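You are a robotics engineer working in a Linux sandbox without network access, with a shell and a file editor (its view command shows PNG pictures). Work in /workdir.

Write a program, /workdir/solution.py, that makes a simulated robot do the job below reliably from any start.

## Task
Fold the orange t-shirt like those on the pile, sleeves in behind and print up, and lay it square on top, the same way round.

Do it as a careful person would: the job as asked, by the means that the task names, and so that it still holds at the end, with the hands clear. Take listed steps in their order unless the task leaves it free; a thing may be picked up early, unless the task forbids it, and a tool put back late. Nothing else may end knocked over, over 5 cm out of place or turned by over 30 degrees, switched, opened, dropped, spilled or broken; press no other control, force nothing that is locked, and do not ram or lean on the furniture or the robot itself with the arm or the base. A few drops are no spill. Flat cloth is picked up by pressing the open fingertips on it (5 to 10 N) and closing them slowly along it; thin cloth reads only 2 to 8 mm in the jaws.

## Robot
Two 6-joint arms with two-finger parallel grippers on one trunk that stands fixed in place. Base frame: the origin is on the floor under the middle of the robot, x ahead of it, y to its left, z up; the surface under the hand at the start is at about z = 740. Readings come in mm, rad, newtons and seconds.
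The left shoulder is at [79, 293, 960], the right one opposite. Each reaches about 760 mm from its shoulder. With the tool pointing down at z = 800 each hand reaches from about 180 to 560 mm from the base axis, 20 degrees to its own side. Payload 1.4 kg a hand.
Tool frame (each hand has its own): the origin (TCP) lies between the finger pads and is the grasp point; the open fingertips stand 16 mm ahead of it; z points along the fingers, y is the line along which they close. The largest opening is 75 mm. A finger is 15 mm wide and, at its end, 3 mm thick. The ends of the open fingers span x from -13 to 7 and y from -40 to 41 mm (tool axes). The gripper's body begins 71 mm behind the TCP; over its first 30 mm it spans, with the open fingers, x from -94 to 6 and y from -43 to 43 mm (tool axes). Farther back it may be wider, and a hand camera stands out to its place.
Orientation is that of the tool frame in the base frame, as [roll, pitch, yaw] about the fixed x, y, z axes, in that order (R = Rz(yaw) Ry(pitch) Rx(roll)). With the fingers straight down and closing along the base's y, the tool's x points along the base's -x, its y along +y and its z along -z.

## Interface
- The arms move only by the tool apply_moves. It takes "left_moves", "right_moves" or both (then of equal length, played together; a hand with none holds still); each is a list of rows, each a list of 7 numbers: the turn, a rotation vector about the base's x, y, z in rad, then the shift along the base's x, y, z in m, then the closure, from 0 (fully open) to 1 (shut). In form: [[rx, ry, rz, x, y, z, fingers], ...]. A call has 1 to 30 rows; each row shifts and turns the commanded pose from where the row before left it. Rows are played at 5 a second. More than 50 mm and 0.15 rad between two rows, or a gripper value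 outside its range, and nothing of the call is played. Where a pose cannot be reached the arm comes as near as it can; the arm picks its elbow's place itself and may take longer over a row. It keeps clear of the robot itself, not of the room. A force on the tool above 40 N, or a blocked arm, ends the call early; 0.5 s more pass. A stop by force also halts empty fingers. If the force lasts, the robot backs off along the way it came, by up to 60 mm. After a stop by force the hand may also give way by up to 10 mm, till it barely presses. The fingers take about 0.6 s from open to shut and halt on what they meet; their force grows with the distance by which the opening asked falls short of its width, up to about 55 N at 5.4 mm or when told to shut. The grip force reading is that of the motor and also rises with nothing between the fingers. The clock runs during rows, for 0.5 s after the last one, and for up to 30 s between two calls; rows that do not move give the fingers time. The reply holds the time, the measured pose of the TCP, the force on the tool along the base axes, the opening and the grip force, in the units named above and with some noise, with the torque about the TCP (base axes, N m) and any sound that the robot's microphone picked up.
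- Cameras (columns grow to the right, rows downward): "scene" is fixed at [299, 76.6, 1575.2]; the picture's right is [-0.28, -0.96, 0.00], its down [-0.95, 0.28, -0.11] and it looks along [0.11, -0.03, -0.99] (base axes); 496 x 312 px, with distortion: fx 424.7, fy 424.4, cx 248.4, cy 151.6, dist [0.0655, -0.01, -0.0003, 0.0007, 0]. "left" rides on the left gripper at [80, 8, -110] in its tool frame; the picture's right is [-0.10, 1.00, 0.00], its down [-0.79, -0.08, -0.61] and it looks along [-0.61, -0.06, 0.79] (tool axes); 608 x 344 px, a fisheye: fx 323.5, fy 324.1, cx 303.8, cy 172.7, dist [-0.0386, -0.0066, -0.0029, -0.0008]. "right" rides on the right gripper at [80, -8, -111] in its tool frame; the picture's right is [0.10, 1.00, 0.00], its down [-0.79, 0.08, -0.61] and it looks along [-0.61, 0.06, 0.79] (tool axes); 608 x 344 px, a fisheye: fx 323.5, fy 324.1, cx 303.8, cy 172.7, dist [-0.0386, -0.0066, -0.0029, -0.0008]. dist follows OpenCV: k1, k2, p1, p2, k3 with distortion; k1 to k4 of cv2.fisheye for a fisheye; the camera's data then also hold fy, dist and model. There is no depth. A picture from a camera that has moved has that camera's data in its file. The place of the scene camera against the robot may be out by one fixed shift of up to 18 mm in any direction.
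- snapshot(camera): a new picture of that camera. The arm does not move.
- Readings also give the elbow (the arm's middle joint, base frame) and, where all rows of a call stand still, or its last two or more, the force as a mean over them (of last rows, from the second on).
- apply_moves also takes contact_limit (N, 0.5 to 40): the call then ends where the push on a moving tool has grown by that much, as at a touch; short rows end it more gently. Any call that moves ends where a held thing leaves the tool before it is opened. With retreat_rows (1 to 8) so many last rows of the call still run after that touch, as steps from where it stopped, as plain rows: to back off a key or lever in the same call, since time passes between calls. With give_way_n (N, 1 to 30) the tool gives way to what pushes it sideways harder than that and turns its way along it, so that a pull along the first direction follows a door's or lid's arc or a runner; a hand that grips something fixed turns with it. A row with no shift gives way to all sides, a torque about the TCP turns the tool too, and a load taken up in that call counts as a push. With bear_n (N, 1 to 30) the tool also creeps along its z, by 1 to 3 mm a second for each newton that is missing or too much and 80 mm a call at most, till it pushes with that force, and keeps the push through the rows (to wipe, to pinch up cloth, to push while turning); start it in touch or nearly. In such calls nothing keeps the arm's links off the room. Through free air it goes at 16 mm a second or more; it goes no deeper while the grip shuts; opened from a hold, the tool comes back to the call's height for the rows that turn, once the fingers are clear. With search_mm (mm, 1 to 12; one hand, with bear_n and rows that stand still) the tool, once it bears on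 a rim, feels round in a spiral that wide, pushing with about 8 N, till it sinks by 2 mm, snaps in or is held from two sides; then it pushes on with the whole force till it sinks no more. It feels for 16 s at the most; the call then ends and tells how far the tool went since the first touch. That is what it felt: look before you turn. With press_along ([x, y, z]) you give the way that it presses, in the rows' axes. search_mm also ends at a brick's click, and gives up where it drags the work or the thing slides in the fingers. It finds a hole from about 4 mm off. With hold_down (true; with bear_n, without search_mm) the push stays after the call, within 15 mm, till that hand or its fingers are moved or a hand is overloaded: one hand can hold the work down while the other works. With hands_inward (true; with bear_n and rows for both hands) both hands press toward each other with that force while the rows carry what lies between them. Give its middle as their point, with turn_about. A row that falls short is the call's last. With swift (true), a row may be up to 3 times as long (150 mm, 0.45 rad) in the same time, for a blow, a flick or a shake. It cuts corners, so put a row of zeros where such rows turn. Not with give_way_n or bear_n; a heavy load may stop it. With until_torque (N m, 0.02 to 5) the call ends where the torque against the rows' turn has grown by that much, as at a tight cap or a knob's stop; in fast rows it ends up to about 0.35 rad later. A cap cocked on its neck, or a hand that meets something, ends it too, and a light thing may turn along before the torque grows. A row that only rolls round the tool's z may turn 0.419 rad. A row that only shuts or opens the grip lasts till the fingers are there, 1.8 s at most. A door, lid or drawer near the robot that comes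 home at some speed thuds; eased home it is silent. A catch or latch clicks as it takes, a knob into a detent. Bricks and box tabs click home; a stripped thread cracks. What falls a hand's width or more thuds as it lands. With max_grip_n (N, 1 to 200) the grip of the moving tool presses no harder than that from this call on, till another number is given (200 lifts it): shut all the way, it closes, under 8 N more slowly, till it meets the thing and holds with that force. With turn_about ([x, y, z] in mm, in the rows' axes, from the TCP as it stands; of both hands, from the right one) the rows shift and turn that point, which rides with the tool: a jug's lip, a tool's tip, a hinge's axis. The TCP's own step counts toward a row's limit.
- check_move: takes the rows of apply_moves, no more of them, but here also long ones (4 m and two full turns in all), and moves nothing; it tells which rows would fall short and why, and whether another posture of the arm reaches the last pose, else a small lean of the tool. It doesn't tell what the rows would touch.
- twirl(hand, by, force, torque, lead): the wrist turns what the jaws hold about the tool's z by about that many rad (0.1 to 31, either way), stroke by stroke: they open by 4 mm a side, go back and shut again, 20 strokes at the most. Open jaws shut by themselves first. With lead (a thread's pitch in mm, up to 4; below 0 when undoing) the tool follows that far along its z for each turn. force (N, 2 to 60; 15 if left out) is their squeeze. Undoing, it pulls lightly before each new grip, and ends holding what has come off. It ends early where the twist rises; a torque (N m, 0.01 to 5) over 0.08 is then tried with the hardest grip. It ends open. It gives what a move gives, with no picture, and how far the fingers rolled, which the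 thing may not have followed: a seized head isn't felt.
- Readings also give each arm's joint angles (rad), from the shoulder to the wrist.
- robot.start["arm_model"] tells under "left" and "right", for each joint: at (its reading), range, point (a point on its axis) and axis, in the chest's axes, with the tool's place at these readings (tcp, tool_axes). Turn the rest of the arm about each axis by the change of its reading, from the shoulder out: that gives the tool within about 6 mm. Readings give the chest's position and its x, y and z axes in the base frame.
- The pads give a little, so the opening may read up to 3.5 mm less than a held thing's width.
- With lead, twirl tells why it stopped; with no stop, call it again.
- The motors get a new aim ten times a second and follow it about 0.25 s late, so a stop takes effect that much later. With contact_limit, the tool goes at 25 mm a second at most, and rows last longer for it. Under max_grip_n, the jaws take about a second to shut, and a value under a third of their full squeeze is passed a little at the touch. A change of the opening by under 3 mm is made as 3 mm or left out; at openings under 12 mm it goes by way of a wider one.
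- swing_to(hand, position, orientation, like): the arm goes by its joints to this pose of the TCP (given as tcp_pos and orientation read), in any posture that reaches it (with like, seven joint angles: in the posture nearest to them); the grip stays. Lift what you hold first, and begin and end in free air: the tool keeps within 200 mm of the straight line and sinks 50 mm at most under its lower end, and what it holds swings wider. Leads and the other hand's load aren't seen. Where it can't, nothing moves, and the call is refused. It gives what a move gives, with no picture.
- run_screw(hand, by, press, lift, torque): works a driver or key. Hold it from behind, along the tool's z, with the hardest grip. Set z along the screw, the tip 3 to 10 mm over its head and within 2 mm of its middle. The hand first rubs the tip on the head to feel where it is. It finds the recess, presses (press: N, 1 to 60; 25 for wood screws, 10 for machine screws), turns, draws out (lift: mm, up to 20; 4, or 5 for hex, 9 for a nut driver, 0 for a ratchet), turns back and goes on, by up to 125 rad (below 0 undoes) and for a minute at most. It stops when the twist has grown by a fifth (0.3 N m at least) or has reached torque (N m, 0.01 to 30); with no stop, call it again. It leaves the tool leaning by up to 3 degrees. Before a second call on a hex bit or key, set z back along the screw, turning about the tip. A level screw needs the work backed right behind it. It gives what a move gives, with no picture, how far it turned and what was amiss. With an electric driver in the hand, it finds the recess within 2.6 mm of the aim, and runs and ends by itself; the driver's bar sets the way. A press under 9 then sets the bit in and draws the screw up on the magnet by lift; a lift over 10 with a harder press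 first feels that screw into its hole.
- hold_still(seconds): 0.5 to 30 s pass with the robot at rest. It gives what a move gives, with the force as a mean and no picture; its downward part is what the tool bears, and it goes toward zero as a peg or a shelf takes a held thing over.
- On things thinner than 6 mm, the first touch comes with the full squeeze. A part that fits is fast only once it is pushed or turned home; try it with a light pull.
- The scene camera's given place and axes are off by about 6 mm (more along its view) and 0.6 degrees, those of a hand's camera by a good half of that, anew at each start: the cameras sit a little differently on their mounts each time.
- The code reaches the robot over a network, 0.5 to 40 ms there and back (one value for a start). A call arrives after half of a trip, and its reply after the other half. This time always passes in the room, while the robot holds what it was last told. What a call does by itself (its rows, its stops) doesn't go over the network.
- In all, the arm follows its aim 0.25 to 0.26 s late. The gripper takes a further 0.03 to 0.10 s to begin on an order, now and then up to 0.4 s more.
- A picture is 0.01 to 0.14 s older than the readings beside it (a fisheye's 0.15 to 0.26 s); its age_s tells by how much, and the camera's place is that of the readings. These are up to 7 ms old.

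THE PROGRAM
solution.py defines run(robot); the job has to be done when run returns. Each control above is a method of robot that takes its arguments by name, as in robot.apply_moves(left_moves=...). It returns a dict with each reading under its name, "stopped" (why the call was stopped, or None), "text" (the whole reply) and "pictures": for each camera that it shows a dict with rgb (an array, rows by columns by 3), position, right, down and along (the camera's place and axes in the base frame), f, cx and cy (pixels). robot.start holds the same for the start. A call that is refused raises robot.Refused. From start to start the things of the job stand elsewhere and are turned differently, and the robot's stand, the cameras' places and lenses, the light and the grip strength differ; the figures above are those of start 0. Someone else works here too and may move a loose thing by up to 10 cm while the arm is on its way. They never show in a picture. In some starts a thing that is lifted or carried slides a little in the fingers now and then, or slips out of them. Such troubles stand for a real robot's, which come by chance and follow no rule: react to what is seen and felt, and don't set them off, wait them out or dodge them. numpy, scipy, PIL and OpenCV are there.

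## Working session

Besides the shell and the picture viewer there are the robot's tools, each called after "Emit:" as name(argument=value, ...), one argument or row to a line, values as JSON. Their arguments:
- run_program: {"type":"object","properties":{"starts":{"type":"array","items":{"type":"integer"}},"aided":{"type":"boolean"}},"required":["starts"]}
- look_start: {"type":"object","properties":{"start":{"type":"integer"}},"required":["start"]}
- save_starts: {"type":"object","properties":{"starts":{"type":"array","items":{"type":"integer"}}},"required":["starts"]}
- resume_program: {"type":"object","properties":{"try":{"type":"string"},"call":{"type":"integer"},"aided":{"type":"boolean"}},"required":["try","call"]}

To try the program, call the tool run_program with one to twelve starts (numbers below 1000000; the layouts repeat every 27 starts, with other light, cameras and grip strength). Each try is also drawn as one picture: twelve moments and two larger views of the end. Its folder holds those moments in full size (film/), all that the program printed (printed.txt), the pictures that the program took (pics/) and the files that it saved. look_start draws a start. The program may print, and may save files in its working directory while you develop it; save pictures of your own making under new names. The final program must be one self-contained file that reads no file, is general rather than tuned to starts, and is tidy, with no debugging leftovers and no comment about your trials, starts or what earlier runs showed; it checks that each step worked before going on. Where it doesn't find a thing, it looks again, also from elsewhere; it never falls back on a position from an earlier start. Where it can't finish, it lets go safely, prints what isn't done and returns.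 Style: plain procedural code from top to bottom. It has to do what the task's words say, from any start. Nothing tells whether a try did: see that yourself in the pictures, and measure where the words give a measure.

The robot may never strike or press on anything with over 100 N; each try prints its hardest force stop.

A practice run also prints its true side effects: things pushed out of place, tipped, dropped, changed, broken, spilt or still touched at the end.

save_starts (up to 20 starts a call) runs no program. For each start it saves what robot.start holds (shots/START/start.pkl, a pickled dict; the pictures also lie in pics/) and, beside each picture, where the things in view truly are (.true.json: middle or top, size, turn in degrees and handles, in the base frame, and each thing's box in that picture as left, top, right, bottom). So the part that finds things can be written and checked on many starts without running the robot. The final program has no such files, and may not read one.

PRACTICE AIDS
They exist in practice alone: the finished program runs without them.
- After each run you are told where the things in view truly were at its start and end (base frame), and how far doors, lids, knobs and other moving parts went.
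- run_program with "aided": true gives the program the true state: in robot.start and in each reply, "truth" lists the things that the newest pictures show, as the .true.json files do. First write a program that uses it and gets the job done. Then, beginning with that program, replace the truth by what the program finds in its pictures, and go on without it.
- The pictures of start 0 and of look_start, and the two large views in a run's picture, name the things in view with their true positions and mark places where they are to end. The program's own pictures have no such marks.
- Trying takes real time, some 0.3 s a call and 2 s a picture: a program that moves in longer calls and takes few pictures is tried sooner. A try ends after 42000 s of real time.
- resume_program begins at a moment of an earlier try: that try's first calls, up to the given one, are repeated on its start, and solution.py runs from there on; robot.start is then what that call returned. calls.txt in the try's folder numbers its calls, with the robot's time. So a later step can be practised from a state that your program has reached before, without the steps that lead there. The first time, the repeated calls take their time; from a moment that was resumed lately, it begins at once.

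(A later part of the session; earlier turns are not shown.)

View /workdir/tmp/m.png

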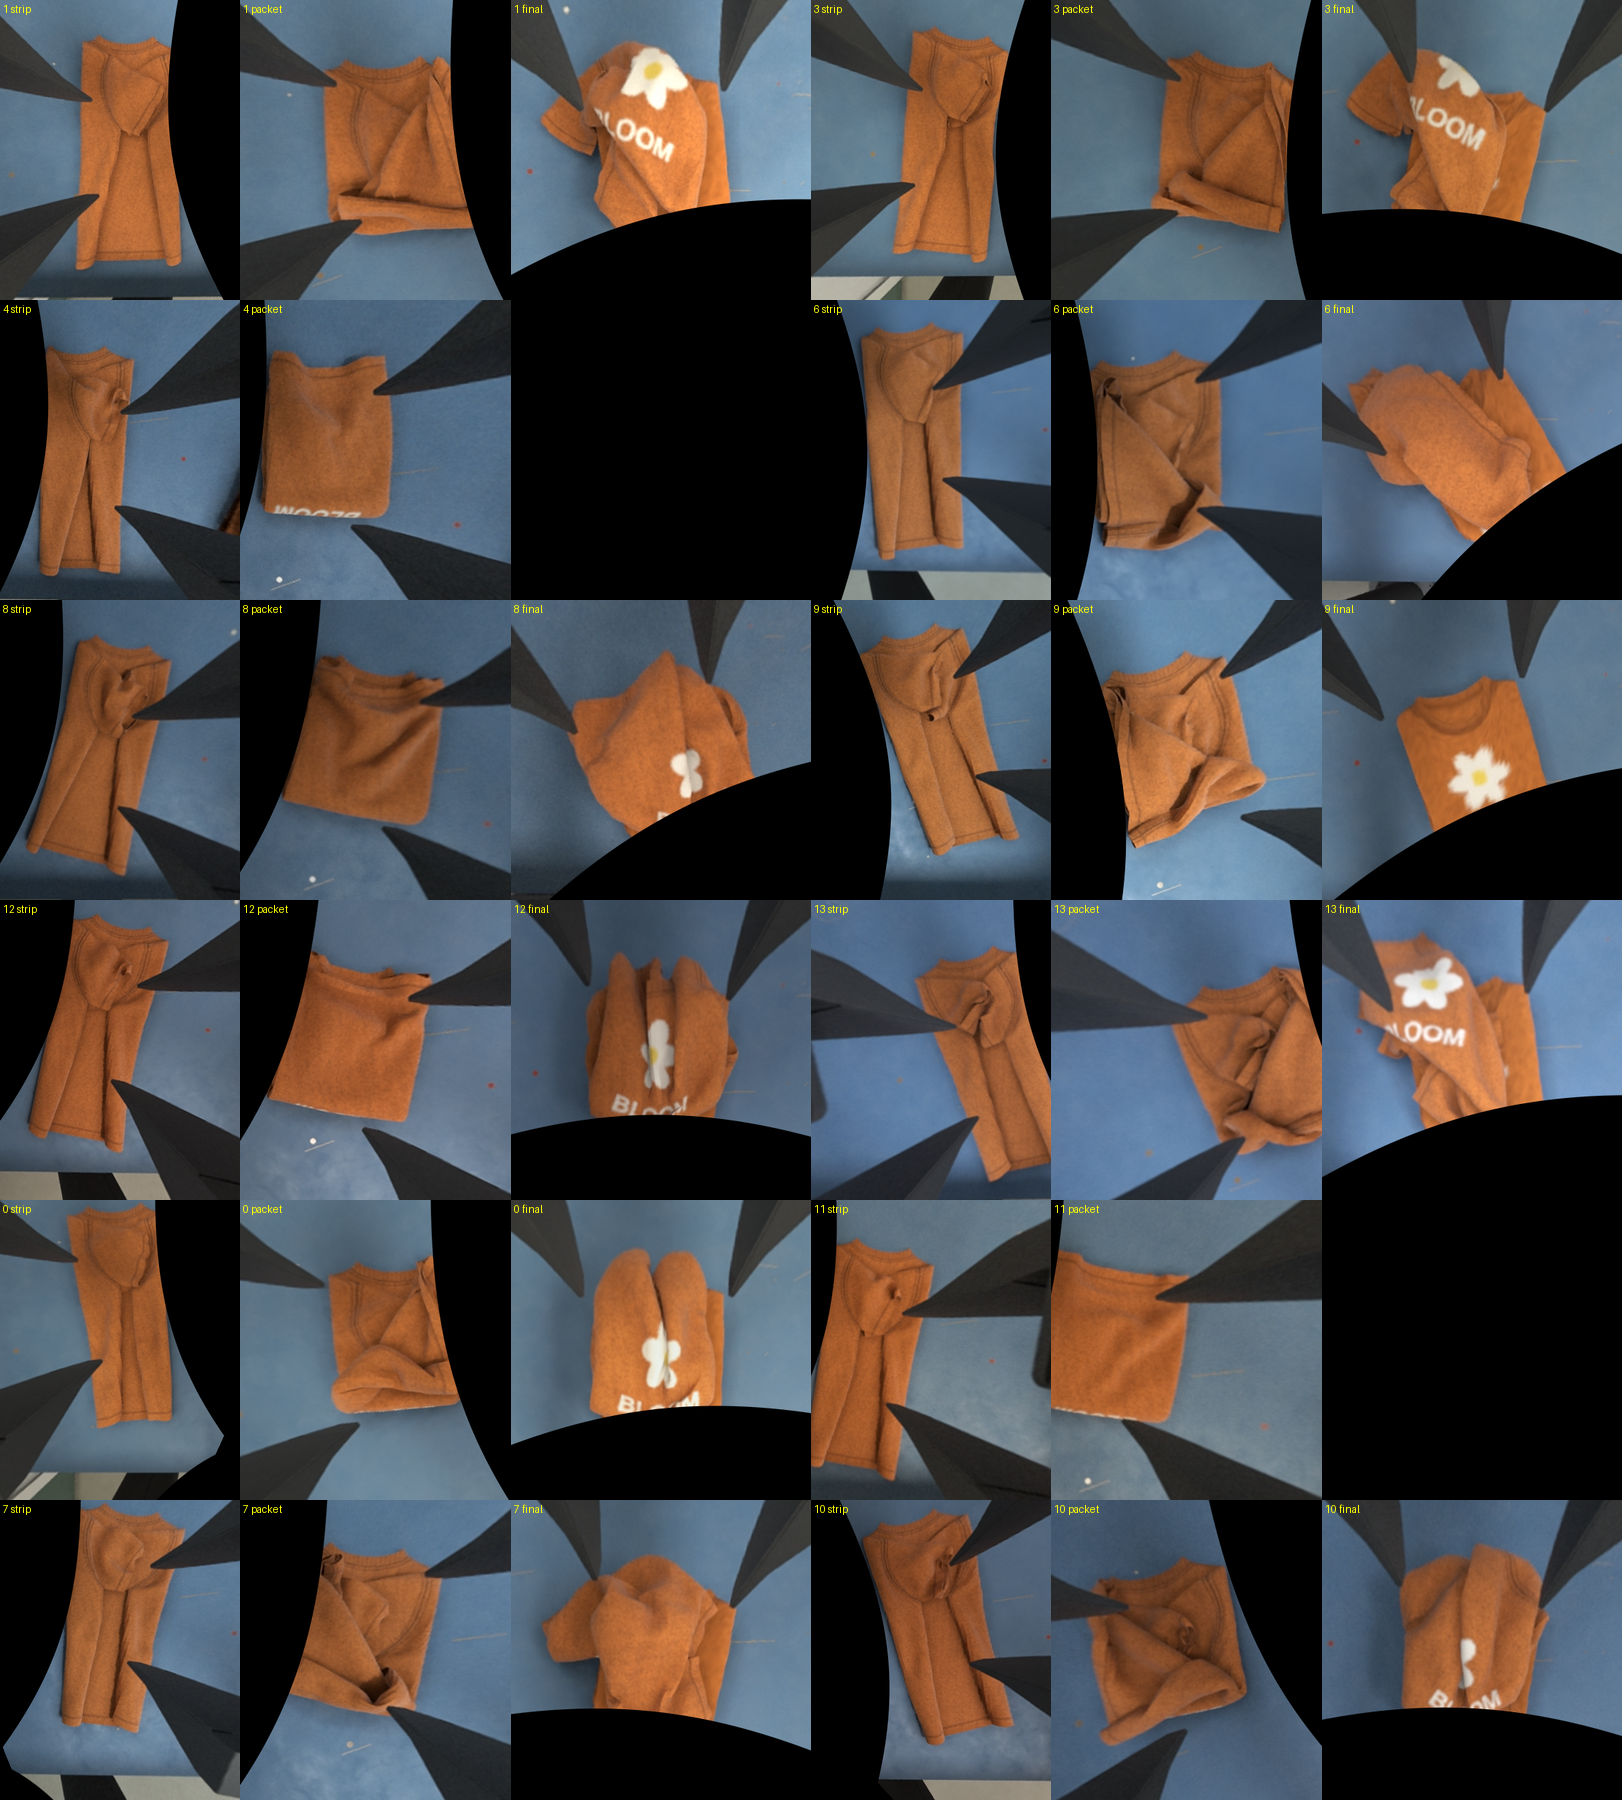

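```bash
cd /workdir/dev; ls -la; cat mk.sh; cat devhead.py; cat core.py
```

```text
total 172
drwxr-xr-x 2 agent agent  4096 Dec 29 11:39 .
drwxr-xr-x 9 agent agent  4096 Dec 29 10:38 ..
-rw-r--r-- 1 agent agent   678 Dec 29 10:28 cal1.py
-rw-r--r-- 1 agent agent  3173 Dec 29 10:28 cal2.py
-rw-r--r-- 1 agent agent  1249 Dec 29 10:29 cal3.py
-rw-r--r-- 1 agent agent  1984 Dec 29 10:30 cal4.py
-rw-r--r-- 1 agent agent  1111 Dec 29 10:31 cal5.py
-rw-r--r-- 1 agent agent  2012 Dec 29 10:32 cal6.py
-rw-r--r-- 1 agent agent  1560 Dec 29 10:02 cam.py
-rw-r--r-- 1 agent agent 17088 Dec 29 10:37 core.py
-rw-r--r-- 1 agent agent  1073 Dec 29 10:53 crop.py
-rw-r--r-- 1 agent agent  1828 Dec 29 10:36 devhead.py
-rw-r--r-- 1 agent agent  1093 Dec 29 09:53 e1.py
-rw-r--r-- 1 agent agent  1166 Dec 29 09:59 e2.py
-rw-r--r-- 1 agent agent  1578 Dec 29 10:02 e3.py
-rw-r--r-- 1 agent agent  3035 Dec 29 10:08 e4.py
-rw-r--r-- 1 agent agent  1932 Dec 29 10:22 e5.py
-rw-r--r-- 1 agent agent  2256 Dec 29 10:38 e6.py
-rw-r--r-- 1 agent agent  7337 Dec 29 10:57 e7.py
-rw-r--r-- 1 agent agent  1702 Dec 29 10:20 fit1.py
-rw-r--r-- 1 agent agent  2480 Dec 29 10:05 fitbody.py
-rw-r--r-- 1 agent agent  1167 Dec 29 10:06 fitbody2.py
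-rw-r--r-- 1 agent agent   618 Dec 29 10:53 gr.py
-rw-r--r-- 1 agent agent  1985 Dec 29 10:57 grasp.py
-rw-r--r-- 1 agent agent  1083 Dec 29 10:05 ik.py
-rw-r--r-- 1 agent agent  1271 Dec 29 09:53 kin.py
-rwxr-xr-x 1 agent agent    55 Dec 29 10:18 lg.sh
-rw-r--r-- 1 agent agent  2926 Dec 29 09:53 lib0.py
-rw-r--r-- 1 agent agent  4999 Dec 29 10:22 lib1.py
-rw-r--r-- 1 agent agent    92 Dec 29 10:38 mk.sh
-rw-r--r-- 1 agent agent   659 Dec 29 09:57 mont.py
-rw-r--r-- 1 agent agent   958 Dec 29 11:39 sheet.py
-rw-r--r-- 1 agent agent   857 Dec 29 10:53 steps.py
-rw-r--r-- 1 agent agent  1426 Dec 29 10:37 t_survey.py
-rw-r--r-- 1 agent agent   792 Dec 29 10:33 tab.py
-rw-r--r-- 1 agent agent  1193 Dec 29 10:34 tips.py
-rw-r--r-- 1 agent agent  2778 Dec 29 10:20 vis.py
cd /workdir/dev; cat devhead.py "$@" > ../solution.py; python3 -m py_compile ../solution.py
import time, pickle, os, sys
import numpy as np
np.set_printoptions(precision=1, suppress=True, linewidth=200)
CENTRES={0:(529,-1),1:(456,-15),2:(508,68),3:(475,-42),4:(440,63),5:(528,-52),6:(473,43),7:(524,19),8:(449,44),9:(486,3),10:(513,11),11:(453,130),12:(496,42),13:(438,-129)}
def log(*a):
    with open('log.txt','a') as f: print(*a,file=f)
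def trace(at,part):
    r=state['reading']; state['n']+=1
    out=f" c{state['n']} {sys._getframe(2).f_code.co_name if sys._getframe(2).f_code.co_name!='go' else sys._getframe(3).f_code.co_name} t={r['clock']:.0f}/{time.time()-state['t0']:.0f}"
    for h in part:
        p,R=pose(h); q,Q,w=at[h]
        out+=f" |{h[0]} {np.round(p).astype(int)} e={np.round(p-q).astype(int)} re={np.degrees(Rotation.from_matrix(R@Q.T).magnitude()):.0f} tilt={np.degrees(np.arccos(-R[2,2])):.0f} op={r[h+'_opening']}"
    log(out)
    for l in r['text'].split('\n'):
        if 'joints allow' not in l and 'so far' not in l and (':' not in l[:45] or 'reach' in l or 'stop' in l or 'sound' in l): log('   !!',l.replace('out of reach, approached as far as the arm can','OOR')[:200])
def truth(name='orange t-shirt'):
    t=[x for x in (state.get('truth') or []) if x['name']==name]
    return max(t,key=lambda x:x['centre'][2]) if t else None
def layout(robot):
    T=[x for x in robot.start['truth'] if x['name']=='orange t-shirt'][0]
    return [k for k,c in CENTRES.items() if np.hypot(*(np.array(c)-T['centre'][:2]))<3][0]
def plan_picture(name,views,corner=(130,-380),shape=(640,760),cell=1.,z=743):
    ims=[top_view(v,corner,shape,cell,z)[::-1,::-1] for v in views]
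    cv2.imwrite(name+'.png',np.hstack(ims)[...,::-1])
def keep(name,**kw):
    pickle.dump(dict(error=state['error'],opening=state['opening'],n=state['n'],**kw),open(name+'.pkl','wb'))
    log('KEEP',name,'call',state['n'])
import cv2
import numpy as np
from scipy import ndimage
from scipy.optimize import least_squares
from scipy.spatial.transform import Rotation

SIDE = {'left': 1, 'right': -1}
HAND = {1: 'left', -1: 'right'}
UP = np.array([0., 0., 1.])
TIP = np.array([-3., 0., 16.])      # middle of the fingertips in the tool frame
TABLE = 740.
CLOTH = TABLE + 3

# One half of the open shirt's outline, as (along from the hem, across from the middle).
HALF_SHIRT = np.array([(0, 167), (257, 167), (247, 205), (341, 257), (397, 167), (439, 72), (453, 55), (439, 22)], float)
SHIRT = np.vstack([HALF_SHIRT * [1, -1], HALF_SHIRT[::-1]])

# Expected size of the errors: camera shift and turn, then for an arm its six joint offsets and its shift.
SPREAD = {'scene': np.array([12, 12, 15, .6, .6, .6]),
          'left': np.array([2, 2, 2, .5, .4, .4, .6, .5, .8, 3, 2, 3, 20, 6, 6])}
SPREAD['right'] = SPREAD['left']

state = {}


class Trouble(Exception):
    """A step cannot be finished."""


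# ---------------------------------------------------------------- geometry

def turn(axis, degrees):
    return cv2.Rodrigues(np.radians(degrees) * np.asarray(axis, float))[0]


def heading(degrees):
    return np.array([np.cos(np.radians(degrees)), np.sin(np.radians(degrees)), 0.])


def bearing(vector):
    return np.degrees(np.arctan2(vector[1], vector[0]))


def lean(axes, tilt, toward):
    """Tilt a tool so that its fingers point toward the given bearing."""
    return turn(heading(toward - 90), tilt) @ axes


def tool(yaw=0., tilt=0., toward=0.):
    """Tool axes with the fingers down and the camera on the side opposite to yaw."""
    return lean(turn(UP, yaw) @ np.diag([-1., 1., -1.]), tilt, toward)


def place(frame, along, across, z=TABLE):
    """The point with these coordinates in a frame (x, y, yaw) on the table."""
    return np.array([frame[0], frame[1], z]) + along * heading(frame[2]) + across * heading(frame[2] + 90)


def within(frame, points):
    """The (along, across) coordinates of points in a frame."""
    return (np.asarray(points)[..., :2] - frame[:2]) @ turn(UP, frame[2])[:2, :2]


# ---------------------------------------------------------------- the arms

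def joints(hand, tip, axes):
    """A point on each joint's axis, and the axes, for a tool pose as the motors read it."""
    wrist = tip - axes @ (TIP + [44, 0, 166.3])
    base = np.array([60., 300. * SIDE[hand], 960.])
    out = heading(bearing(wrist - base))
    across = np.cross(UP, out)
    link = axes[:, 2] - across * (axes[:, 2] @ across)
    link /= np.linalg.norm(link)
    shoulder, forearm_end = base + 20 * out, wrist - 74 * link
    span = np.linalg.norm(forearm_end - shoulder)
    line = (forearm_end - shoulder) / span
    part = (264 ** 2 - 252.2 ** 2 + span ** 2) / (2 * span)
    elbow = shoulder + part * line + np.sqrt(max(264 ** 2 - part ** 2, 0)) * np.cross(line, across)
    return (np.array([base, shoulder, elbow, forearm_end, wrist, wrist]),
            np.array([UP, across, across, across, np.cross(link, across), axes[:, 2]]))


def arm_error(posture, error):
    """The turn and shift that take what the motors read to where it truly is."""
    rotation, shift = np.eye(3), error[12:15]
    for point, axis, offset in zip(*posture, error[6:12]):
        step = turn(axis, offset)
        rotation, shift = rotation @ step, shift + rotation @ (point - step @ point)
    return rotation, shift


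def read_pose(hand):
    axes = Rotation.from_euler('xyz', state['reading'][hand + '_orientation']).as_matrix()
    return np.array(state['reading'][hand + '_tcp_pos']) + axes @ TIP, axes


def pose(hand):
    """Where the fingertips truly are."""
    tip, axes = read_pose(hand)
    rotation, shift = arm_error(joints(hand, tip, axes), state['error'][hand])
    return rotation @ tip + shift, rotation @ axes


def as_read(hand, tip, axes):
    """What the motors must read for the fingertips to be truly at this pose."""
    read = tip, axes
    for _ in range(2):
        rotation, shift = arm_error(joints(hand, *read), state['error'][hand])
        read = rotation.T @ (tip - shift), rotation.T @ axes
    return read


def in_reach(hand, tip, axes):
    points, _ = joints(hand, *as_read(hand, tip, axes))
    wrist_bend = (points[3] - points[2]) @ (points[4] - points[3]) / (252.2 * 74)
    return np.linalg.norm(points[3] - points[1]) < 494 and wrist_bend > -.14


def reaching(hand, tip, axes, toward=None):
    """The pose with the tool leaned just far enough for the arm to reach it."""
    if toward is None:
        toward = bearing(tip - [60, 300 * SIDE[hand], 0])
    tilt = next((t for t in range(0, 66) if in_reach(hand, tip, lean(axes, t, toward))), 45)
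    return tip, lean(axes, tilt, toward)


def move(ways, step=40., rows=1, **options):
    """Take each hand through its list of (tip, axes, opening); None keeps a value."""
    at = {hand: (*pose(hand), state['opening'][hand]) for hand in ways}
    paths = {hand: [(*read_pose(hand), None)] for hand in ways}
    for goals in zip(*ways.values()):
        ends = {hand: tuple(old if new is None else new for old, new in zip(at[hand], goal))
                for hand, goal in zip(ways, goals)}
        turns = {hand: Rotation.from_matrix(ends[hand][1] @ at[hand][1].T).as_rotvec() for hand in ways}
        count = int(np.ceil(max([rows] + [np.linalg.norm(ends[hand][0] - at[hand][0]) / step for hand in ways]
                                + [np.linalg.norm(t) / .125 for t in turns.values()])))
        for hand, (tip, axes, opening) in at.items():
            for k in np.arange(1, count + 1) / count:
                read = as_read(hand, tip + k * (ends[hand][0] - tip), cv2.Rodrigues(k * turns[hand])[0] @ axes)
                paths[hand].append((*read, opening + k * (ends[hand][2] - opening)))
        at = ends
    moves = {hand: [np.r_[Rotation.from_matrix(b[1] @ a[1].T).as_rotvec(),
                          (b[0] - b[1] @ TIP - a[0] + a[1] @ TIP) / 1000, np.clip(1 - b[2] / 75, 0, 1)].tolist()
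                    for a, b in zip(path, path[1:])] for hand, path in paths.items()}
    for first in range(0, max(map(len, moves.values())), 30):
        part = {hand: rows_of[first:first + 30] for hand, rows_of in moves.items()}
        state['reading'] = state['robot'].apply_moves(**{hand + '_moves': r for hand, r in part.items()}, **options)
        trace(at, part)  #DEV
        for hand, rows_of in part.items():
            state['opening'][hand] = 75 * (1 - rows_of[-1][6])
        if state['reading']['stopped']:
            return False
    return True


def go(goals, **options):
    return move({hand: [goal] for hand, goal in goals.items()}, **options)


def rest():
    state['reading'] = state['robot'].hold_still(seconds=.5)
    state['n'] += 1  #DEV


def park(hands=tuple(SIDE)):
    """Lift the hands and take them to their own sides, out of the scene camera's view."""
    ways = {}
    for hand in hands:
        tip, axes = pose(hand)
        above = np.array([max(tip[0], 280), tip[1], max(tip[2], 870)])
        ways[hand] = [(*reaching(hand, above, axes), None),
                      (np.array([280., 440. * SIDE[hand], 930.]), tool(20 * SIDE[hand]), 75)]
    move(ways, step=44)


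# ---------------------------------------------------------------- seeing

def colours(rgb):
    """The smoothed picture and its masks of orange cloth and of blue table."""
    image = cv2.GaussianBlur(rgb.astype(np.float32), (0, 0), .7) + 4
    red, green, blue = image.transpose(2, 0, 1)
    return image, (red > 1.3 * green) & (red > 1.6 * blue) & (red > 45), (blue > 1.2 * red) & (blue > 30)


def cloth_edges(rgb):
    """Pixels where cloth meets table, to a fraction of a pixel, and the directions out of the cloth."""
    image, cloth, table = colours(rgb)
    cloth = cv2.morphologyEx(cloth.astype(np.uint8), cv2.MORPH_OPEN, np.ones((3, 3), np.uint8))
    contours = cv2.findContours(cloth, cv2.RETR_EXTERNAL, cv2.CHAIN_APPROX_NONE)[0]
    pixels = np.vstack([c[::3, 0] for c in contours if len(c) > 40] + [np.zeros((0, 2), int)])
    slope = np.gradient(cv2.GaussianBlur(cloth.astype(np.float32), (0, 0), 2))
    outward = -np.stack(slope[::-1], -1)[pixels[:, 1], pixels[:, 0]]
    outward /= np.linalg.norm(outward, axis=1, keepdims=True) + 1e-9
    steps = np.arange(-4, 5.1, .5)
    probes = (pixels[:, None] + steps[:, None] * outward[:, None]).transpose(2, 0, 1)[::-1]
    on_cloth, on_table, redness = (ndimage.map_coordinates(layer.astype(np.float32), probes, order=1)
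                                   for layer in (cloth, table, image[..., 0] - image[..., 2]))
    clean = (on_cloth[:, :3].min(1) > .5) & (on_table[:, -3:].min(1) > .5)
    inside, outside = redness[:, :3].mean(1, keepdims=True), redness[:, -3:].mean(1, keepdims=True)
    depth = np.clip((redness - outside) / np.maximum(inside - outside, 1), 0, 1).sum(1, keepdims=True)
    return (pixels + (steps[0] - .25 + depth / 2) * outward)[clean], outward[clean]


def rays(picture, pixels):
    """The directions of pixels in the camera's own axes."""
    if not len(pixels):
        return np.zeros((0, 3))
    matrix = np.array([[picture['f'], 0, picture['cx']], [0, picture['fy'], picture['cy']], [0, 0, 1.]])
    undistort = cv2.fisheye.undistortPoints if picture['model'] == 'fisheye' else cv2.undistortPoints
    flat = undistort(np.asarray(pixels, float).reshape(-1, 1, 2), matrix, np.array(picture['dist'], float))
    return np.c_[flat[:, 0], np.ones(len(flat))]


def look(camera):
    """Take a picture and note its cloth edges and the arm's posture."""
    reply = state['robot'].snapshot(camera=camera)
    state['n'] += 1; state['truth'] = reply.get('truth')  #DEV
    view = dict(reply['pictures'][camera], camera=camera)
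    view['axes'] = np.array([view['right'], view['down'], view['along']]).T
    pixels, outward = cloth_edges(view['rgb'])
    view['edge'], view['next'] = rays(view, pixels), rays(view, pixels + outward[:, ::-1] * [-1, 1])
    if camera in SIDE:
        view['posture'] = joints(camera, *read_pose(camera))
    return view


def camera_pose(view, errors=None):
    error = (errors or state['error'])[view['camera']]
    position, axes = view['position'] + view['axes'] @ error[:3], view['axes'] @ turn(error[3:6], 1)
    if view['camera'] in SIDE:
        rotation, shift = arm_error(view['posture'], error)
        position, axes = rotation @ position + shift, rotation @ axes
    return position, axes


def on_level(camera, directions, z):
    """Where a camera's rays meet the level plane at height z."""
    position, axes = camera
    directions = directions @ axes.T
    return position[:2] + directions[:, :2] * (z - position[2]) / np.minimum(directions[:, 2:], -.05)


def edge_points(view, frame, z=CLOTH):
    """A view's cloth edges and their outward normals in a frame, and how far each point can be trusted."""
    camera = camera_pose(view)
    points = on_level(camera, view['edge'], z)
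    tangent = within(frame, on_level(camera, view['next'], z)) - within(frame, points)
    normals = np.c_[-tangent[:, 1], tangent[:, 0]] / (np.linalg.norm(tangent, axis=1, keepdims=True) + 1e-9)
    distance = np.hypot(np.linalg.norm(points - camera[0][:2], axis=1), camera[0][2] - z)
    trust = np.full(len(points), .7) if view['camera'] == 'scene' else (distance < 520) * 250 / np.maximum(distance, 200)
    return within(frame, points), normals, trust


def top_view(view, corner, shape, cell, z=CLOTH):
    """The picture redrawn as seen from straight above: rows along x, columns along y, black where unseen."""
    position, axes = camera_pose(view)
    grid = np.stack([*(np.indices(shape) * cell + np.reshape(corner, (2, 1, 1))), np.full(shape, z)], -1)
    local = ((grid - position) @ axes).reshape(-1, 1, 3)
    ahead = local[..., 2] > .45 * np.linalg.norm(local, axis=2)
    matrix = np.array([[view['f'], 0, view['cx']], [0, view['fy'], view['cy']], [0, 0, 1.]])
    project = cv2.fisheye.projectPoints if view['model'] == 'fisheye' else cv2.projectPoints
    pixels = project(local, np.zeros(3), np.zeros(3), matrix, np.array(view['dist'], float))[0]
    pixels = np.where(ahead[..., None], pixels, -9).reshape(*shape, 2).astype(np.float32)
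    return cv2.remap(view['rgb'], pixels, None, cv2.INTER_LINEAR)


def match_outline(views, outline, yaws, z=CLOTH):
    """The frame in which an outline covers most cloth and least table, and the share of it seen as cloth."""
    corner, shape, cell = np.array([-200., -1000.]), (260, 340), 5.
    votes = np.zeros(shape, np.float32)
    for view in views:
        _, cloth, table = colours(top_view(view, corner, shape, cell, z))
        votes += cloth.astype(np.float32) - table
    votes = np.sign(votes)
    middle = (outline.min(0) + outline.max(0)) / 2
    radius = int(np.linalg.norm(outline - middle, axis=1).max() / cell) + 7
    best = (-np.inf,)
    for yaw in yaws:
        mask = np.zeros((2 * radius + 1,) * 2, np.uint8)
        cv2.fillPoly(mask, [np.round((outline - middle) @ turn(UP, -yaw)[:2, :2] / cell + radius).astype(np.int32)[:, ::-1]], 1)
        rim = cv2.dilate(mask, np.ones((11, 11), np.uint8)) - mask
        _, score, _, (column, row) = cv2.minMaxLoc(cv2.matchTemplate(votes, mask.astype(np.float32) - rim, cv2.TM_CCORR))
        if score > best[0]:
            seen = votes[row:row + len(mask), column:column + len(mask)][mask > 0].mean()
            best = (score, np.r_[corner + (np.array([row, column]) + radius) * cell, yaw], seen)
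    return np.r_[place(best[1], *-middle)[:2], best[1][2]], best[2]


def nearest_sides(points, normals, outline):
    """For each edge point the nearest side of an outline that faces its way: distance, a point on it, its normal."""
    sides = np.roll(outline, -1, 0) - outline
    facing = np.c_[sides[:, 1], -sides[:, 0]] / np.linalg.norm(sides, axis=1, keepdims=True)
    offsets = points[:, None] - outline
    share = np.clip((offsets * sides).sum(2) / (sides * sides).sum(1), 0, 1)
    gaps = np.linalg.norm(offsets - share[..., None] * sides, axis=2) + 1000 * (normals @ facing.T < .8)
    nearest = gaps.argmin(1)
    return gaps.min(1), outline[nearest], facing[nearest]


def fit_outline(views, outline, frame, calibrate=(), gates=(30, 15, 8), z=CLOTH):
    """Refine an outline's frame, and the errors of the named cameras, on the edges seen.

    Also gives the share of the edge points near the outline that lie on it."""
    cuts = np.cumsum([3] + [len(SPREAD[name]) for name in calibrate])
    for gate in np.repeat(gates, 2):
        pairs, all_gaps = [], []
        for view in views:
            points, normals, trust = edge_points(view, frame, z)
            gaps, anchors, facing = nearest_sides(points, normals, outline)
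            weight = trust * (gaps < gate) / np.hypot(1, 4 * gaps / gate)
            pairs.append((view, anchors, facing, weight))
            all_gaps.append(gaps[trust > 0])

        def misfit(x):
            errors = dict(state['error'], **dict(zip(calibrate, np.split(x, cuts)[1:])))
            terms = [weight * ((within(x[:3], on_level(camera_pose(view, errors), view['edge'], z)) - anchors) * facing).sum(1)
                     for view, anchors, facing, weight in pairs]
            return np.concatenate(terms + [5 * errors[name] / SPREAD[name] for name in calibrate] + [.02 * (x[:3] - frame)])

        x = least_squares(misfit, np.concatenate([frame] + [state['error'][name] for name in calibrate]), max_nfev=4).x
        frame = x[:3]
        state['error'].update(zip(calibrate, np.split(x, cuts)[1:]))
    gaps = np.concatenate(all_gaps)
    return frame, (gaps < 6).sum() / max((gaps < 40).sum(), 40)


def survey():
    """Find the open shirt and, from its outline in several views, the errors of the arms and cameras."""
    views = [look(hand) for hand in SIDE]
    park()
    views.append(look('scene'))
    frame, seen = match_outline(views[-1:], SHIRT, range(-180, 180, 4))
    frame = fit_outline(views[-1:], SHIRT, frame, ['scene'])[0]
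    log('coarse', frame, seen)  #DEV
    for stations in ([(60, 170, 900, 15), (60, 170, 900, 15)], [(230, 140, 890, -80)] * 2, [(300, 240, 815, 0)] * 2, [(50, 150, 815, 75)] * 2):
        goals = {}
        for hand, (along, across, z, yaw) in zip(SIDE, stations):
            tip = place(frame, along, SIDE[hand] * (across + 40), z)
            tip[0] = max(tip[0], 290)
            yaw = np.clip(SIDE[hand] * yaw + frame[2] - bearing(tip - [60, 300 * SIDE[hand], 0]), -100, 100) + bearing(tip - [60, 300 * SIDE[hand], 0])
            goals[hand] = (*reaching(hand, tip, tool(yaw)), 75)
        go(goals, step=44)
        rest()
        views += [look(hand) for hand in SIDE]
    frame, share = fit_outline(views, SHIRT, frame, list(SPREAD), (60, 30, 15, 8))
    log('survey', frame, share, state['error'])  #DEV
    state['views'] = views  #DEV
    return frame


def begin(robot):
    state.update(robot=robot, reading=robot.start, error={name: np.zeros(len(spread)) for name, spread in SPREAD.items()},
                 opening={hand: robot.start[hand + '_opening'] for hand in SIDE})
    state.update(n=0, t0=time.time())  #DEV
```

```bash
cd /workdir/dev; cat grasp.py; cat e7.py; cat sheet.py crop.py steps.py mont.py gr.py
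```

```text
# ---------------------------------------------------------------- taking hold of cloth

def edge_offset(view, point, outward, z=CLOTH):
    """How far beyond a point, along outward, the cloth's edge is seen; None where there is none."""
    points, normals, trust = edge_points(view, np.r_[point[:2], bearing(outward)], z)
    near = (abs(points[:, 0]) < 35) & (abs(points[:, 1]) < 30) & (normals[:, 0] > .7) & (trust > 0)
    if near.sum() < 4:
        return None
    points, normals = points[near], normals[near]
    return np.median(points[:, 0] + points[:, 1] * np.median(normals[:, 1] / normals[:, 0]))


def scoop(grasps, inset=22., opening=45., press=6, z=CLOTH, correct=True):
    """Take cloth edges, given as hand: (point, outward, tool axes).

    The inner finger pins the cloth while the outer one slides in from the bare table and stands the edge up."""
    def above(height):
        return {hand: (point + outward * (opening / 2 - inset) + UP * height, axes, opening)
                for hand, (point, outward, axes) in grasps.items()}

    go({hand: (*reaching(hand, tip, axes), opening) for hand, (tip, axes, _) in above(85).items()}, step=44)
    go(above(50))
    go(above(34))
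    for hand, (point, outward, axes) in list(grasps.items()):
        offset = edge_offset(look(hand), point, outward, z) if correct else look(hand) and 0
        log('   offset', hand, offset)  #DEV
        grasps[hand] = (point + outward * (offset or 0), outward, axes)
    go(above(12))
    bear = dict(bear_n=press, press_along=[0, 0, -1], rows=6)
    go({hand: (None, None, None) for hand in grasps}, **bear)
    for hand in grasps: log('   at touch', hand, edge_offset(look(hand), pose(hand)[0], grasps[hand][1]))  #DEV
    go({hand: (pose(hand)[0] - outward * (opening / 2 - 1), None, 0) for hand, (_, outward, _) in grasps.items()}, **bear)
    for hand in grasps: look(hand); log('   held', hand, (grasps[hand][0] - pose(hand)[0]) @ grasps[hand][1])  #DEV
    return grasps


def look_at(hand, target, yaw, distance=330.):
    toward = bearing(target - [60, 300 * SIDE[hand], 0])
    for tilt in range(0, 46, 3):
        axes = lean(tool(yaw), tilt, toward)
        tip = target + axes @ (np.array([-83, 0, 126.]) - distance * np.array([-.36, 0, .93]))
        if in_reach(hand, tip, axes):
            break
    go({hand: (tip, axes, 75)}, step=44)
    rest()
    return look(hand)

def fold_sleeve(frame,s,u=324,H=55,bm=0.,be=0.,F=98.,step=30,top=14):
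    hand=HAND[s]; e=205+(u-247)*52/94; p=place(frame,u,s*e); out=heading(frame[2]+90*s)
    R0=tool(frame[2],5,frame[2]-90*s); R=reaching(hand,p+UP*35,R0,frame[2])[1]
    scoop({hand:(p,out,R)})
    tip=pose(hand)[0]; z0=tip[2]; a,b=within(frame,tip); r=s*b-F
    way=[]; R0=tool(frame[2])
    go({hand:(tip+UP*26,None,0)})
    for t in np.arange(1,11)/10:
        k=(1-np.cos(np.pi*t))/2
        q=place(frame,a+bm*np.sin(np.pi*t)+be*k,s*(F+r*np.cos(np.pi*t)),z0+top+(H-top)*abs(np.sin(np.pi*t))**.7)
        way.append((*reaching(hand,q,R0,frame[2]),0))
    move({hand:way[:-2]},step=step); move({hand:way[-2:]},step=step); look(hand)
    move({hand:[(*reaching(hand,q-out*16,R0,frame[2]),30),(*reaching(hand,q-out*50,R0,frame[2]),30)]},rows=3)
    go({hand:(*reaching(hand,q-out*50+UP*70,R0),30)})
    park([hand]); v=look('scene'); plan_picture('step%d'%(1 if s<0 else 2),[v]); log(truth())
    return v

def side_line(views, frame, s, span, z=CLOTH+3, guess=95, gate=45):
    pts=[]
    for view in views:
        points,normals,trust=edge_points(view,frame,z)
        pts.append(points[(trust>0)&(s*normals[:,1]>.8)&(abs(s*points[:,1]-guess)<gate)&(points[:,0]>span[0])&(points[:,0]<span[1])])
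    pts=np.vstack(pts)
    return np.median(pts[:,1]) if len(pts)>2 else np.nan
def end_line(views, frame, s, span, guess, z=CLOTH, gate=40):
    pts=[]
    for view in views:
        points,normals,trust=edge_points(view,frame,z)
        pts.append(points[(trust>0)&(s*normals[:,0]>.8)&(abs(points[:,0]-guess)<gate)&(points[:,1]>span[0])&(points[:,1]<span[1])])
    pts=np.vstack(pts)
    return np.median(pts[:,0]) if len(pts)>2 else np.nan

def strip_views(frame):
    hand='left' if place(frame,220,0)[1]>0 else 'right'
    v=look_at(hand,place(frame,230,0),frame[2]-90*SIDE[hand]); park([hand])
    return [v,look('scene')]

def fold_half(frame,views,yaw0=45,lat=17,back=0,H=130,land=405,inset=24):
    prof={s:np.array([side_line(views,frame,s,(u-25,u+25)) for u in (30,100,170,240,310,390)]) for s in (1,-1)}
    log('profile',prof[1],prof[-1],'width',prof[1]-prof[-1])
    grasps={}
    for s,hand in HAND.items():
        v=prof[s][0]; u=end_line(views,frame,-1,sorted((v-s*60,v-s*5)),0)
        log('corner',hand,u,v)
        out=heading(frame[2]+180-s*(90-yaw0))
        grasps[hand]=(place(frame,u+2,v-2*s),out,lean(tool(frame[2]+s*yaw0,lat,frame[2]-90*s),back+(10 if place(frame,u,v)[0]<225 else 0),frame[2]+180))
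    scoop(grasps,inset=inset,correct=False)
    tips={h:pose(h)[0] for h in SIDE}; loc={h:within(frame,tips[h]) for h in SIDE}
    go({h:(tips[h]+UP*26,None,0) for h in SIDE})
    pull=max(0,(min(t[0] for t in tips.values())-230)/np.cos(np.radians(frame[2])))
    mid=np.nanmean((prof[1]+prof[-1])[3:])/2; ways={h:[] for h in SIDE}; ends={}
    for s,h in HAND.items():
        a,b=loc[h]; z0=tips[h][2]; R=grasps[h][2]
        ways[h].append((place(frame,a-pull,b,z0+14),R,0))
        for t in np.arange(1,13)/12:
            k=(1-np.cos(np.pi*t))/2
            q=place(frame,a-pull+k*(land-a),b+min(1,2*k)*(mid+s*74-b),z0+14+14*t+(H-20)*abs(np.sin(np.pi*t))**.8)
            R1=tool(frame[2]+s*(yaw0+(80-yaw0)*k),lat+(22-lat)*k,frame[2]-90*s)
            ways[h].append((*reaching(h,q,R1),0))
        ends[h]=q,R1
    move({h:w[:7] for h,w in ways.items()},step=30); look('scene'); look('right')
    move({h:w[7:-2] for h,w in ways.items()},step=30); move({h:w[-2:] for h,w in ways.items()},step=30); look('right'); look('left')
    f=heading(frame[2])
    move({h:[(*reaching(h,q+f*16,R),30),(*reaching(h,q+f*45,R),30)] for h,(q,R) in ends.items()},rows=3)
    go({h:(*reaching(h,q+f*35+UP*70,R),30) for h,(q,R) in ends.items()})
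    park()
    return np.r_[place(frame,215-pull,mid)[:2],frame[2]]

def packet_views(frame,name):
    hand='left' if place(frame,110,0)[1]>0 else 'right'
    v=look_at(hand,place(frame,110,0),frame[2]-90*SIDE[hand]); park([hand]); views=[v,look('scene')]
    plan_picture(name,views,corner=(330,-260),shape=(420,520),z=755); log(truth())
    near=end_line(views,frame,-1,(-50,50),0,z=CLOTH+8); far=end_line(views,frame,1,(-90,90),225)
    sides=np.array([[side_line(views,frame,s,(u-25,u+25),z=CLOTH+6) for u in (35,110,185)] for s in (1,-1)])
    log('packet',near,far,sides.tolist(),'width',sides[0]-sides[1])
    m=sides.mean(0)
    return np.r_[place(frame,near,m[0])[:2],frame[2]+np.degrees((m[2]-m[0])/150)] if np.isfinite(m).all() else frame

def carry(frame,pile,inset=25,tilt=10):
    h='right'; p=place(frame,0,0); R=reaching(h,p+UP*35,tool(frame[2]+90,tilt,frame[2]),frame[2])[1]
    scoop({h:(p,-heading(frame[2]),R)},inset=inset,opening=55.,z=CLOTH+8)
    tip=pose(h)[0]; go({h:(tip+UP*30,None,0)})
    up=np.array([430,-60,985.]); 
    move({h:[(*reaching(h,tip+heading(frame[2])*40+UP*130,R),0),(*reaching(h,up,tool(90)),0)]},step=30)
    go({'left':(np.array([400,250,860.]),tool(-90,50,-90),75)},step=44); look('left'); look('right'); look('scene')
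    far=place(pile,229-20,0,782+215); mid=np.array([400,-200,1000.])
    yaw=pile[2]-90
    move({h:[(*reaching(h,mid,tool(0)),0),(*reaching(h,(mid+far)/2+UP*15,tool(yaw)),0),(*reaching(h,far+UP*12,tool(yaw),pile[2]),0)]},step=30); look('left'); look('right')
    way=[(*reaching(h,place(pile,u,0,782+z),tool(yaw),pile[2]),0) for u,z in ((200,190),(160,130),(110,85),(60,50),(15,25))]
    move({h:way[:2]},step=25); look('left'); move({h:way[2:]},step=25); look('right'); look('left')
    q=way[-1][0]; f=heading(pile[2])
    move({h:[(q-f*20,None,45),(q-f*40+UP*5,None,45),(q-f*40+UP*80,None,45)]},rows=3)
    park(['left'])
    v=look_at('right',place(pile,115,0,790),pile[2]); log(truth()); plan_picture('final',[v],corner=place(pile,115,0)[:2]-200,shape=(400,400),z=795)

def run(robot):
    begin(robot); st=layout(robot); frame=survey(); park()
    look_at('right',np.array([430,-430,780.]),0); P=truth('folded orange t-shirt'); park(['right'])
    pile=np.r_[place(np.r_[P['centre'][:2],P['yaw']+90],-114.5,0)[:2],P['yaw']+90]
    keep('survey',frame=frame,pile=pile)
    V={1:(dict(H=45),dict(H=65)),3:(dict(H=30),dict(H=45,be=15)),4:(dict(H=65,be=15),dict(H=45,bm=-25)),6:(dict(H=45,be=15),dict(H=85)),
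       8:(dict(H=45),dict(H=30,be=15)),9:(dict(H=65,bm=-25),dict(H=65,be=25)),12:(dict(H=45,step=46),dict(H=65,step=46)),13:(dict(H=65),dict(H=45,be=25)),
       0:(dict(H=55,be=10),dict(H=55,be=10,F=92)),11:(dict(H=45,be=10),dict(H=65,be=10)),7:(dict(H=55,be=15,bm=20),dict(H=55,be=15,bm=-20)),10:(dict(H=55,be=10,step=15),dict(H=55,be=10,step=15))}[st]
    for s,kw in zip((-1,1),V): log('FOLD',s,kw); fold_sleeve(frame,s,top=12 if s<0 else 18,**kw)
    views=strip_views(frame); plan_picture('strip',views[:1]); keep('sides',frame=frame,pile=pile)
    log('FOLD half'); frame=fold_half(frame,views)
    frame=packet_views(frame,'packet'); keep('half',frame=frame,pile=pile)
    log('FOLD carry'); carry(frame,pile)
import sys,glob,os
from PIL import Image, ImageDraw
# sheet.py run height 'name[:x0,y0,x1,y1];...' starts...
run=sys.argv[1]; H=int(sys.argv[2]); specs=sys.argv[3].split(';'); tiles=[]
for st in sys.argv[4:]:
    D=glob.glob(f'/workdir/runs/{run}_start{st}')+glob.glob(f'/workdir/runs/{run}_start{st}_*'); row=[]
    for sp in specs:
        nm,*b=sp.split(':'); f=f'{D[0]}/{nm}.png'
        if not os.path.exists(f): continue
        i=Image.open(f).convert('RGB')
        if b: i=i.crop([int(x) for x in b[0].split(',')])
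        i=i.resize((int(i.width*H/i.height),H),Image.LANCZOS); ImageDraw.Draw(i).text((3,3),f'{st} {nm}',fill=(255,255,0)); row.append(i)
    if row: tiles.append(row)
w=max(sum(i.width for i in r) for r in tiles); per=min(len(tiles),max(1,1800//w)); W=Image.new('RGB',(w*per,H*((len(tiles)+per-1)//per)))
for k,r in enumerate(tiles):
    x=w*(k%per)
    for i in r: W.paste(i,(x,H*(k//per))); x+=i.width
W.save('/workdir/tmp/m.png')
import sys,glob,os
from PIL import Image, ImageDraw
# crop.py cols scale run:start:n,n,n ...
cols=int(sys.argv[1]); sc=float(sys.argv[2]); ims=[]
box=(204,70,404,230) if sc>=1 else None
for a in sys.argv[3:]:
    run,st,ns=a.split(':')
    for n in ns.split(','):
        D=glob.glob(f'/workdir/runs/{run}_start{st}*')[0]; calls=[int(l.split()[0]) for l in open(D+'/calls.txt') if 'snapshot' in l]; pics=[p for p in sorted(glob.glob(D+'/pics/*.png')) if '/000_' not in p]
        calls=calls[len(calls)-len(pics):]; f=[pics[calls.index(int(n))]] if int(n) in calls else []
        if not f: print('missing',a,n); continue
        i=Image.open(f[0]).convert('RGB'); i=i.crop(box) if box else i; ims.append((f'{st}:c{n}',i.resize((int(i.width*sc),int(i.height*sc)),Image.LANCZOS)))
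w=max(i.width for _,i in ims); h=max(i.height for _,i in ims); W=Image.new('RGB',(w*cols,h*((len(ims)+cols-1)//cols))); d=ImageDraw.Draw(W)
for k,(n,i) in enumerate(ims): W.paste(i,(w*(k%cols),h*(k//cols))); d.text((w*(k%cols)+3,h*(k//cols)+3),n,fill=(255,255,0))
W.save('/workdir/tmp/m.png')
import sys,glob,os
from PIL import Image, ImageDraw
run=sys.argv[1]; sc=float(sys.argv[2]); pats=sys.argv[3].split(','); sts=sys.argv[4:]
rows=[]
for st in sts:
    fs=[]
    for p in pats: fs+=sorted(glob.glob(f'/workdir/runs/{run}_start{st}/{p}.png'))
    rows.append((st,[(os.path.basename(f)[:-4],Image.open(f).convert('RGB')) for f in fs]))
w=int(max(i.width for _,r in rows for _,i in r)*sc); h=int(max(i.height for _,r in rows for _,i in r)*sc)
n=max(len(r) for _,r in rows); per=max(1,1900//(w*n))
W=Image.new('RGB',(w*n*min(per,len(rows)),h*((len(rows)+per-1)//per))); d=ImageDraw.Draw(W)
for k,(st,r) in enumerate(rows):
    for j,(nm,i) in enumerate(r):
        x,y=w*(n*(k%per)+j),h*(k//per); W.paste(i.resize((int(i.width*sc),int(i.height*sc)),Image.LANCZOS),(x,y)); d.text((x+3,y+3),f'{st} {nm}',fill=(255,255,0))
W.save('/workdir/tmp/m.png')
import sys,glob,os
from PIL import Image, ImageDraw
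def mont(files,out,cols=3,scale=1.0):
    ims=[Image.open(f).convert('RGB') for f in files]
    ims=[i.resize((int(i.width*scale),int(i.height*scale)),Image.LANCZOS) for i in ims]
    w=max(i.width for i in ims); h=max(i.height for i in ims)
    W=Image.new('RGB',(w*cols,h*((len(ims)+cols-1)//cols)))
    d=ImageDraw.Draw(W)
    for k,(f,i) in enumerate(zip(files,ims)):
        x,y=w*(k%cols),h*(k//cols); W.paste(i,(x,y)); d.text((x+3,y+3),os.path.basename(f)[:-4],fill=(255,255,0))
    W.save(out)
if __name__=='__main__':
    mont(sys.argv[3:],'/workdir/tmp/m.png',int(sys.argv[1]),float(sys.argv[2]))
import sys,glob,re
for d in sorted(glob.glob(f'/workdir/runs/{sys.argv[1]}_start*')):
    L=open(d+'/log.txt').read().split('\n')
    for i,l in enumerate(L):
        if l.startswith('FOLD'): tag=l
        if 'at touch' in l:
            j=max(k for k in range(i) if 'offset' in L[k]); f=lambda s:s if s=='None' else '%.0f'%float(s)
            h=[k for k in range(i,len(L)) if 'held' in L[k]][0]
            print(d.split('_')[-1],tag[5:],'off',f(L[j].split()[-1]),'touch',f(l.split()[-1]),re.search(r'\[.*?\]',L[i-1]).group(0),'|',L[h-1].split('|')[0].split()[0],L[h-1].split('|')[1][2:],'held',f(L[h].split()[-1]))
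```

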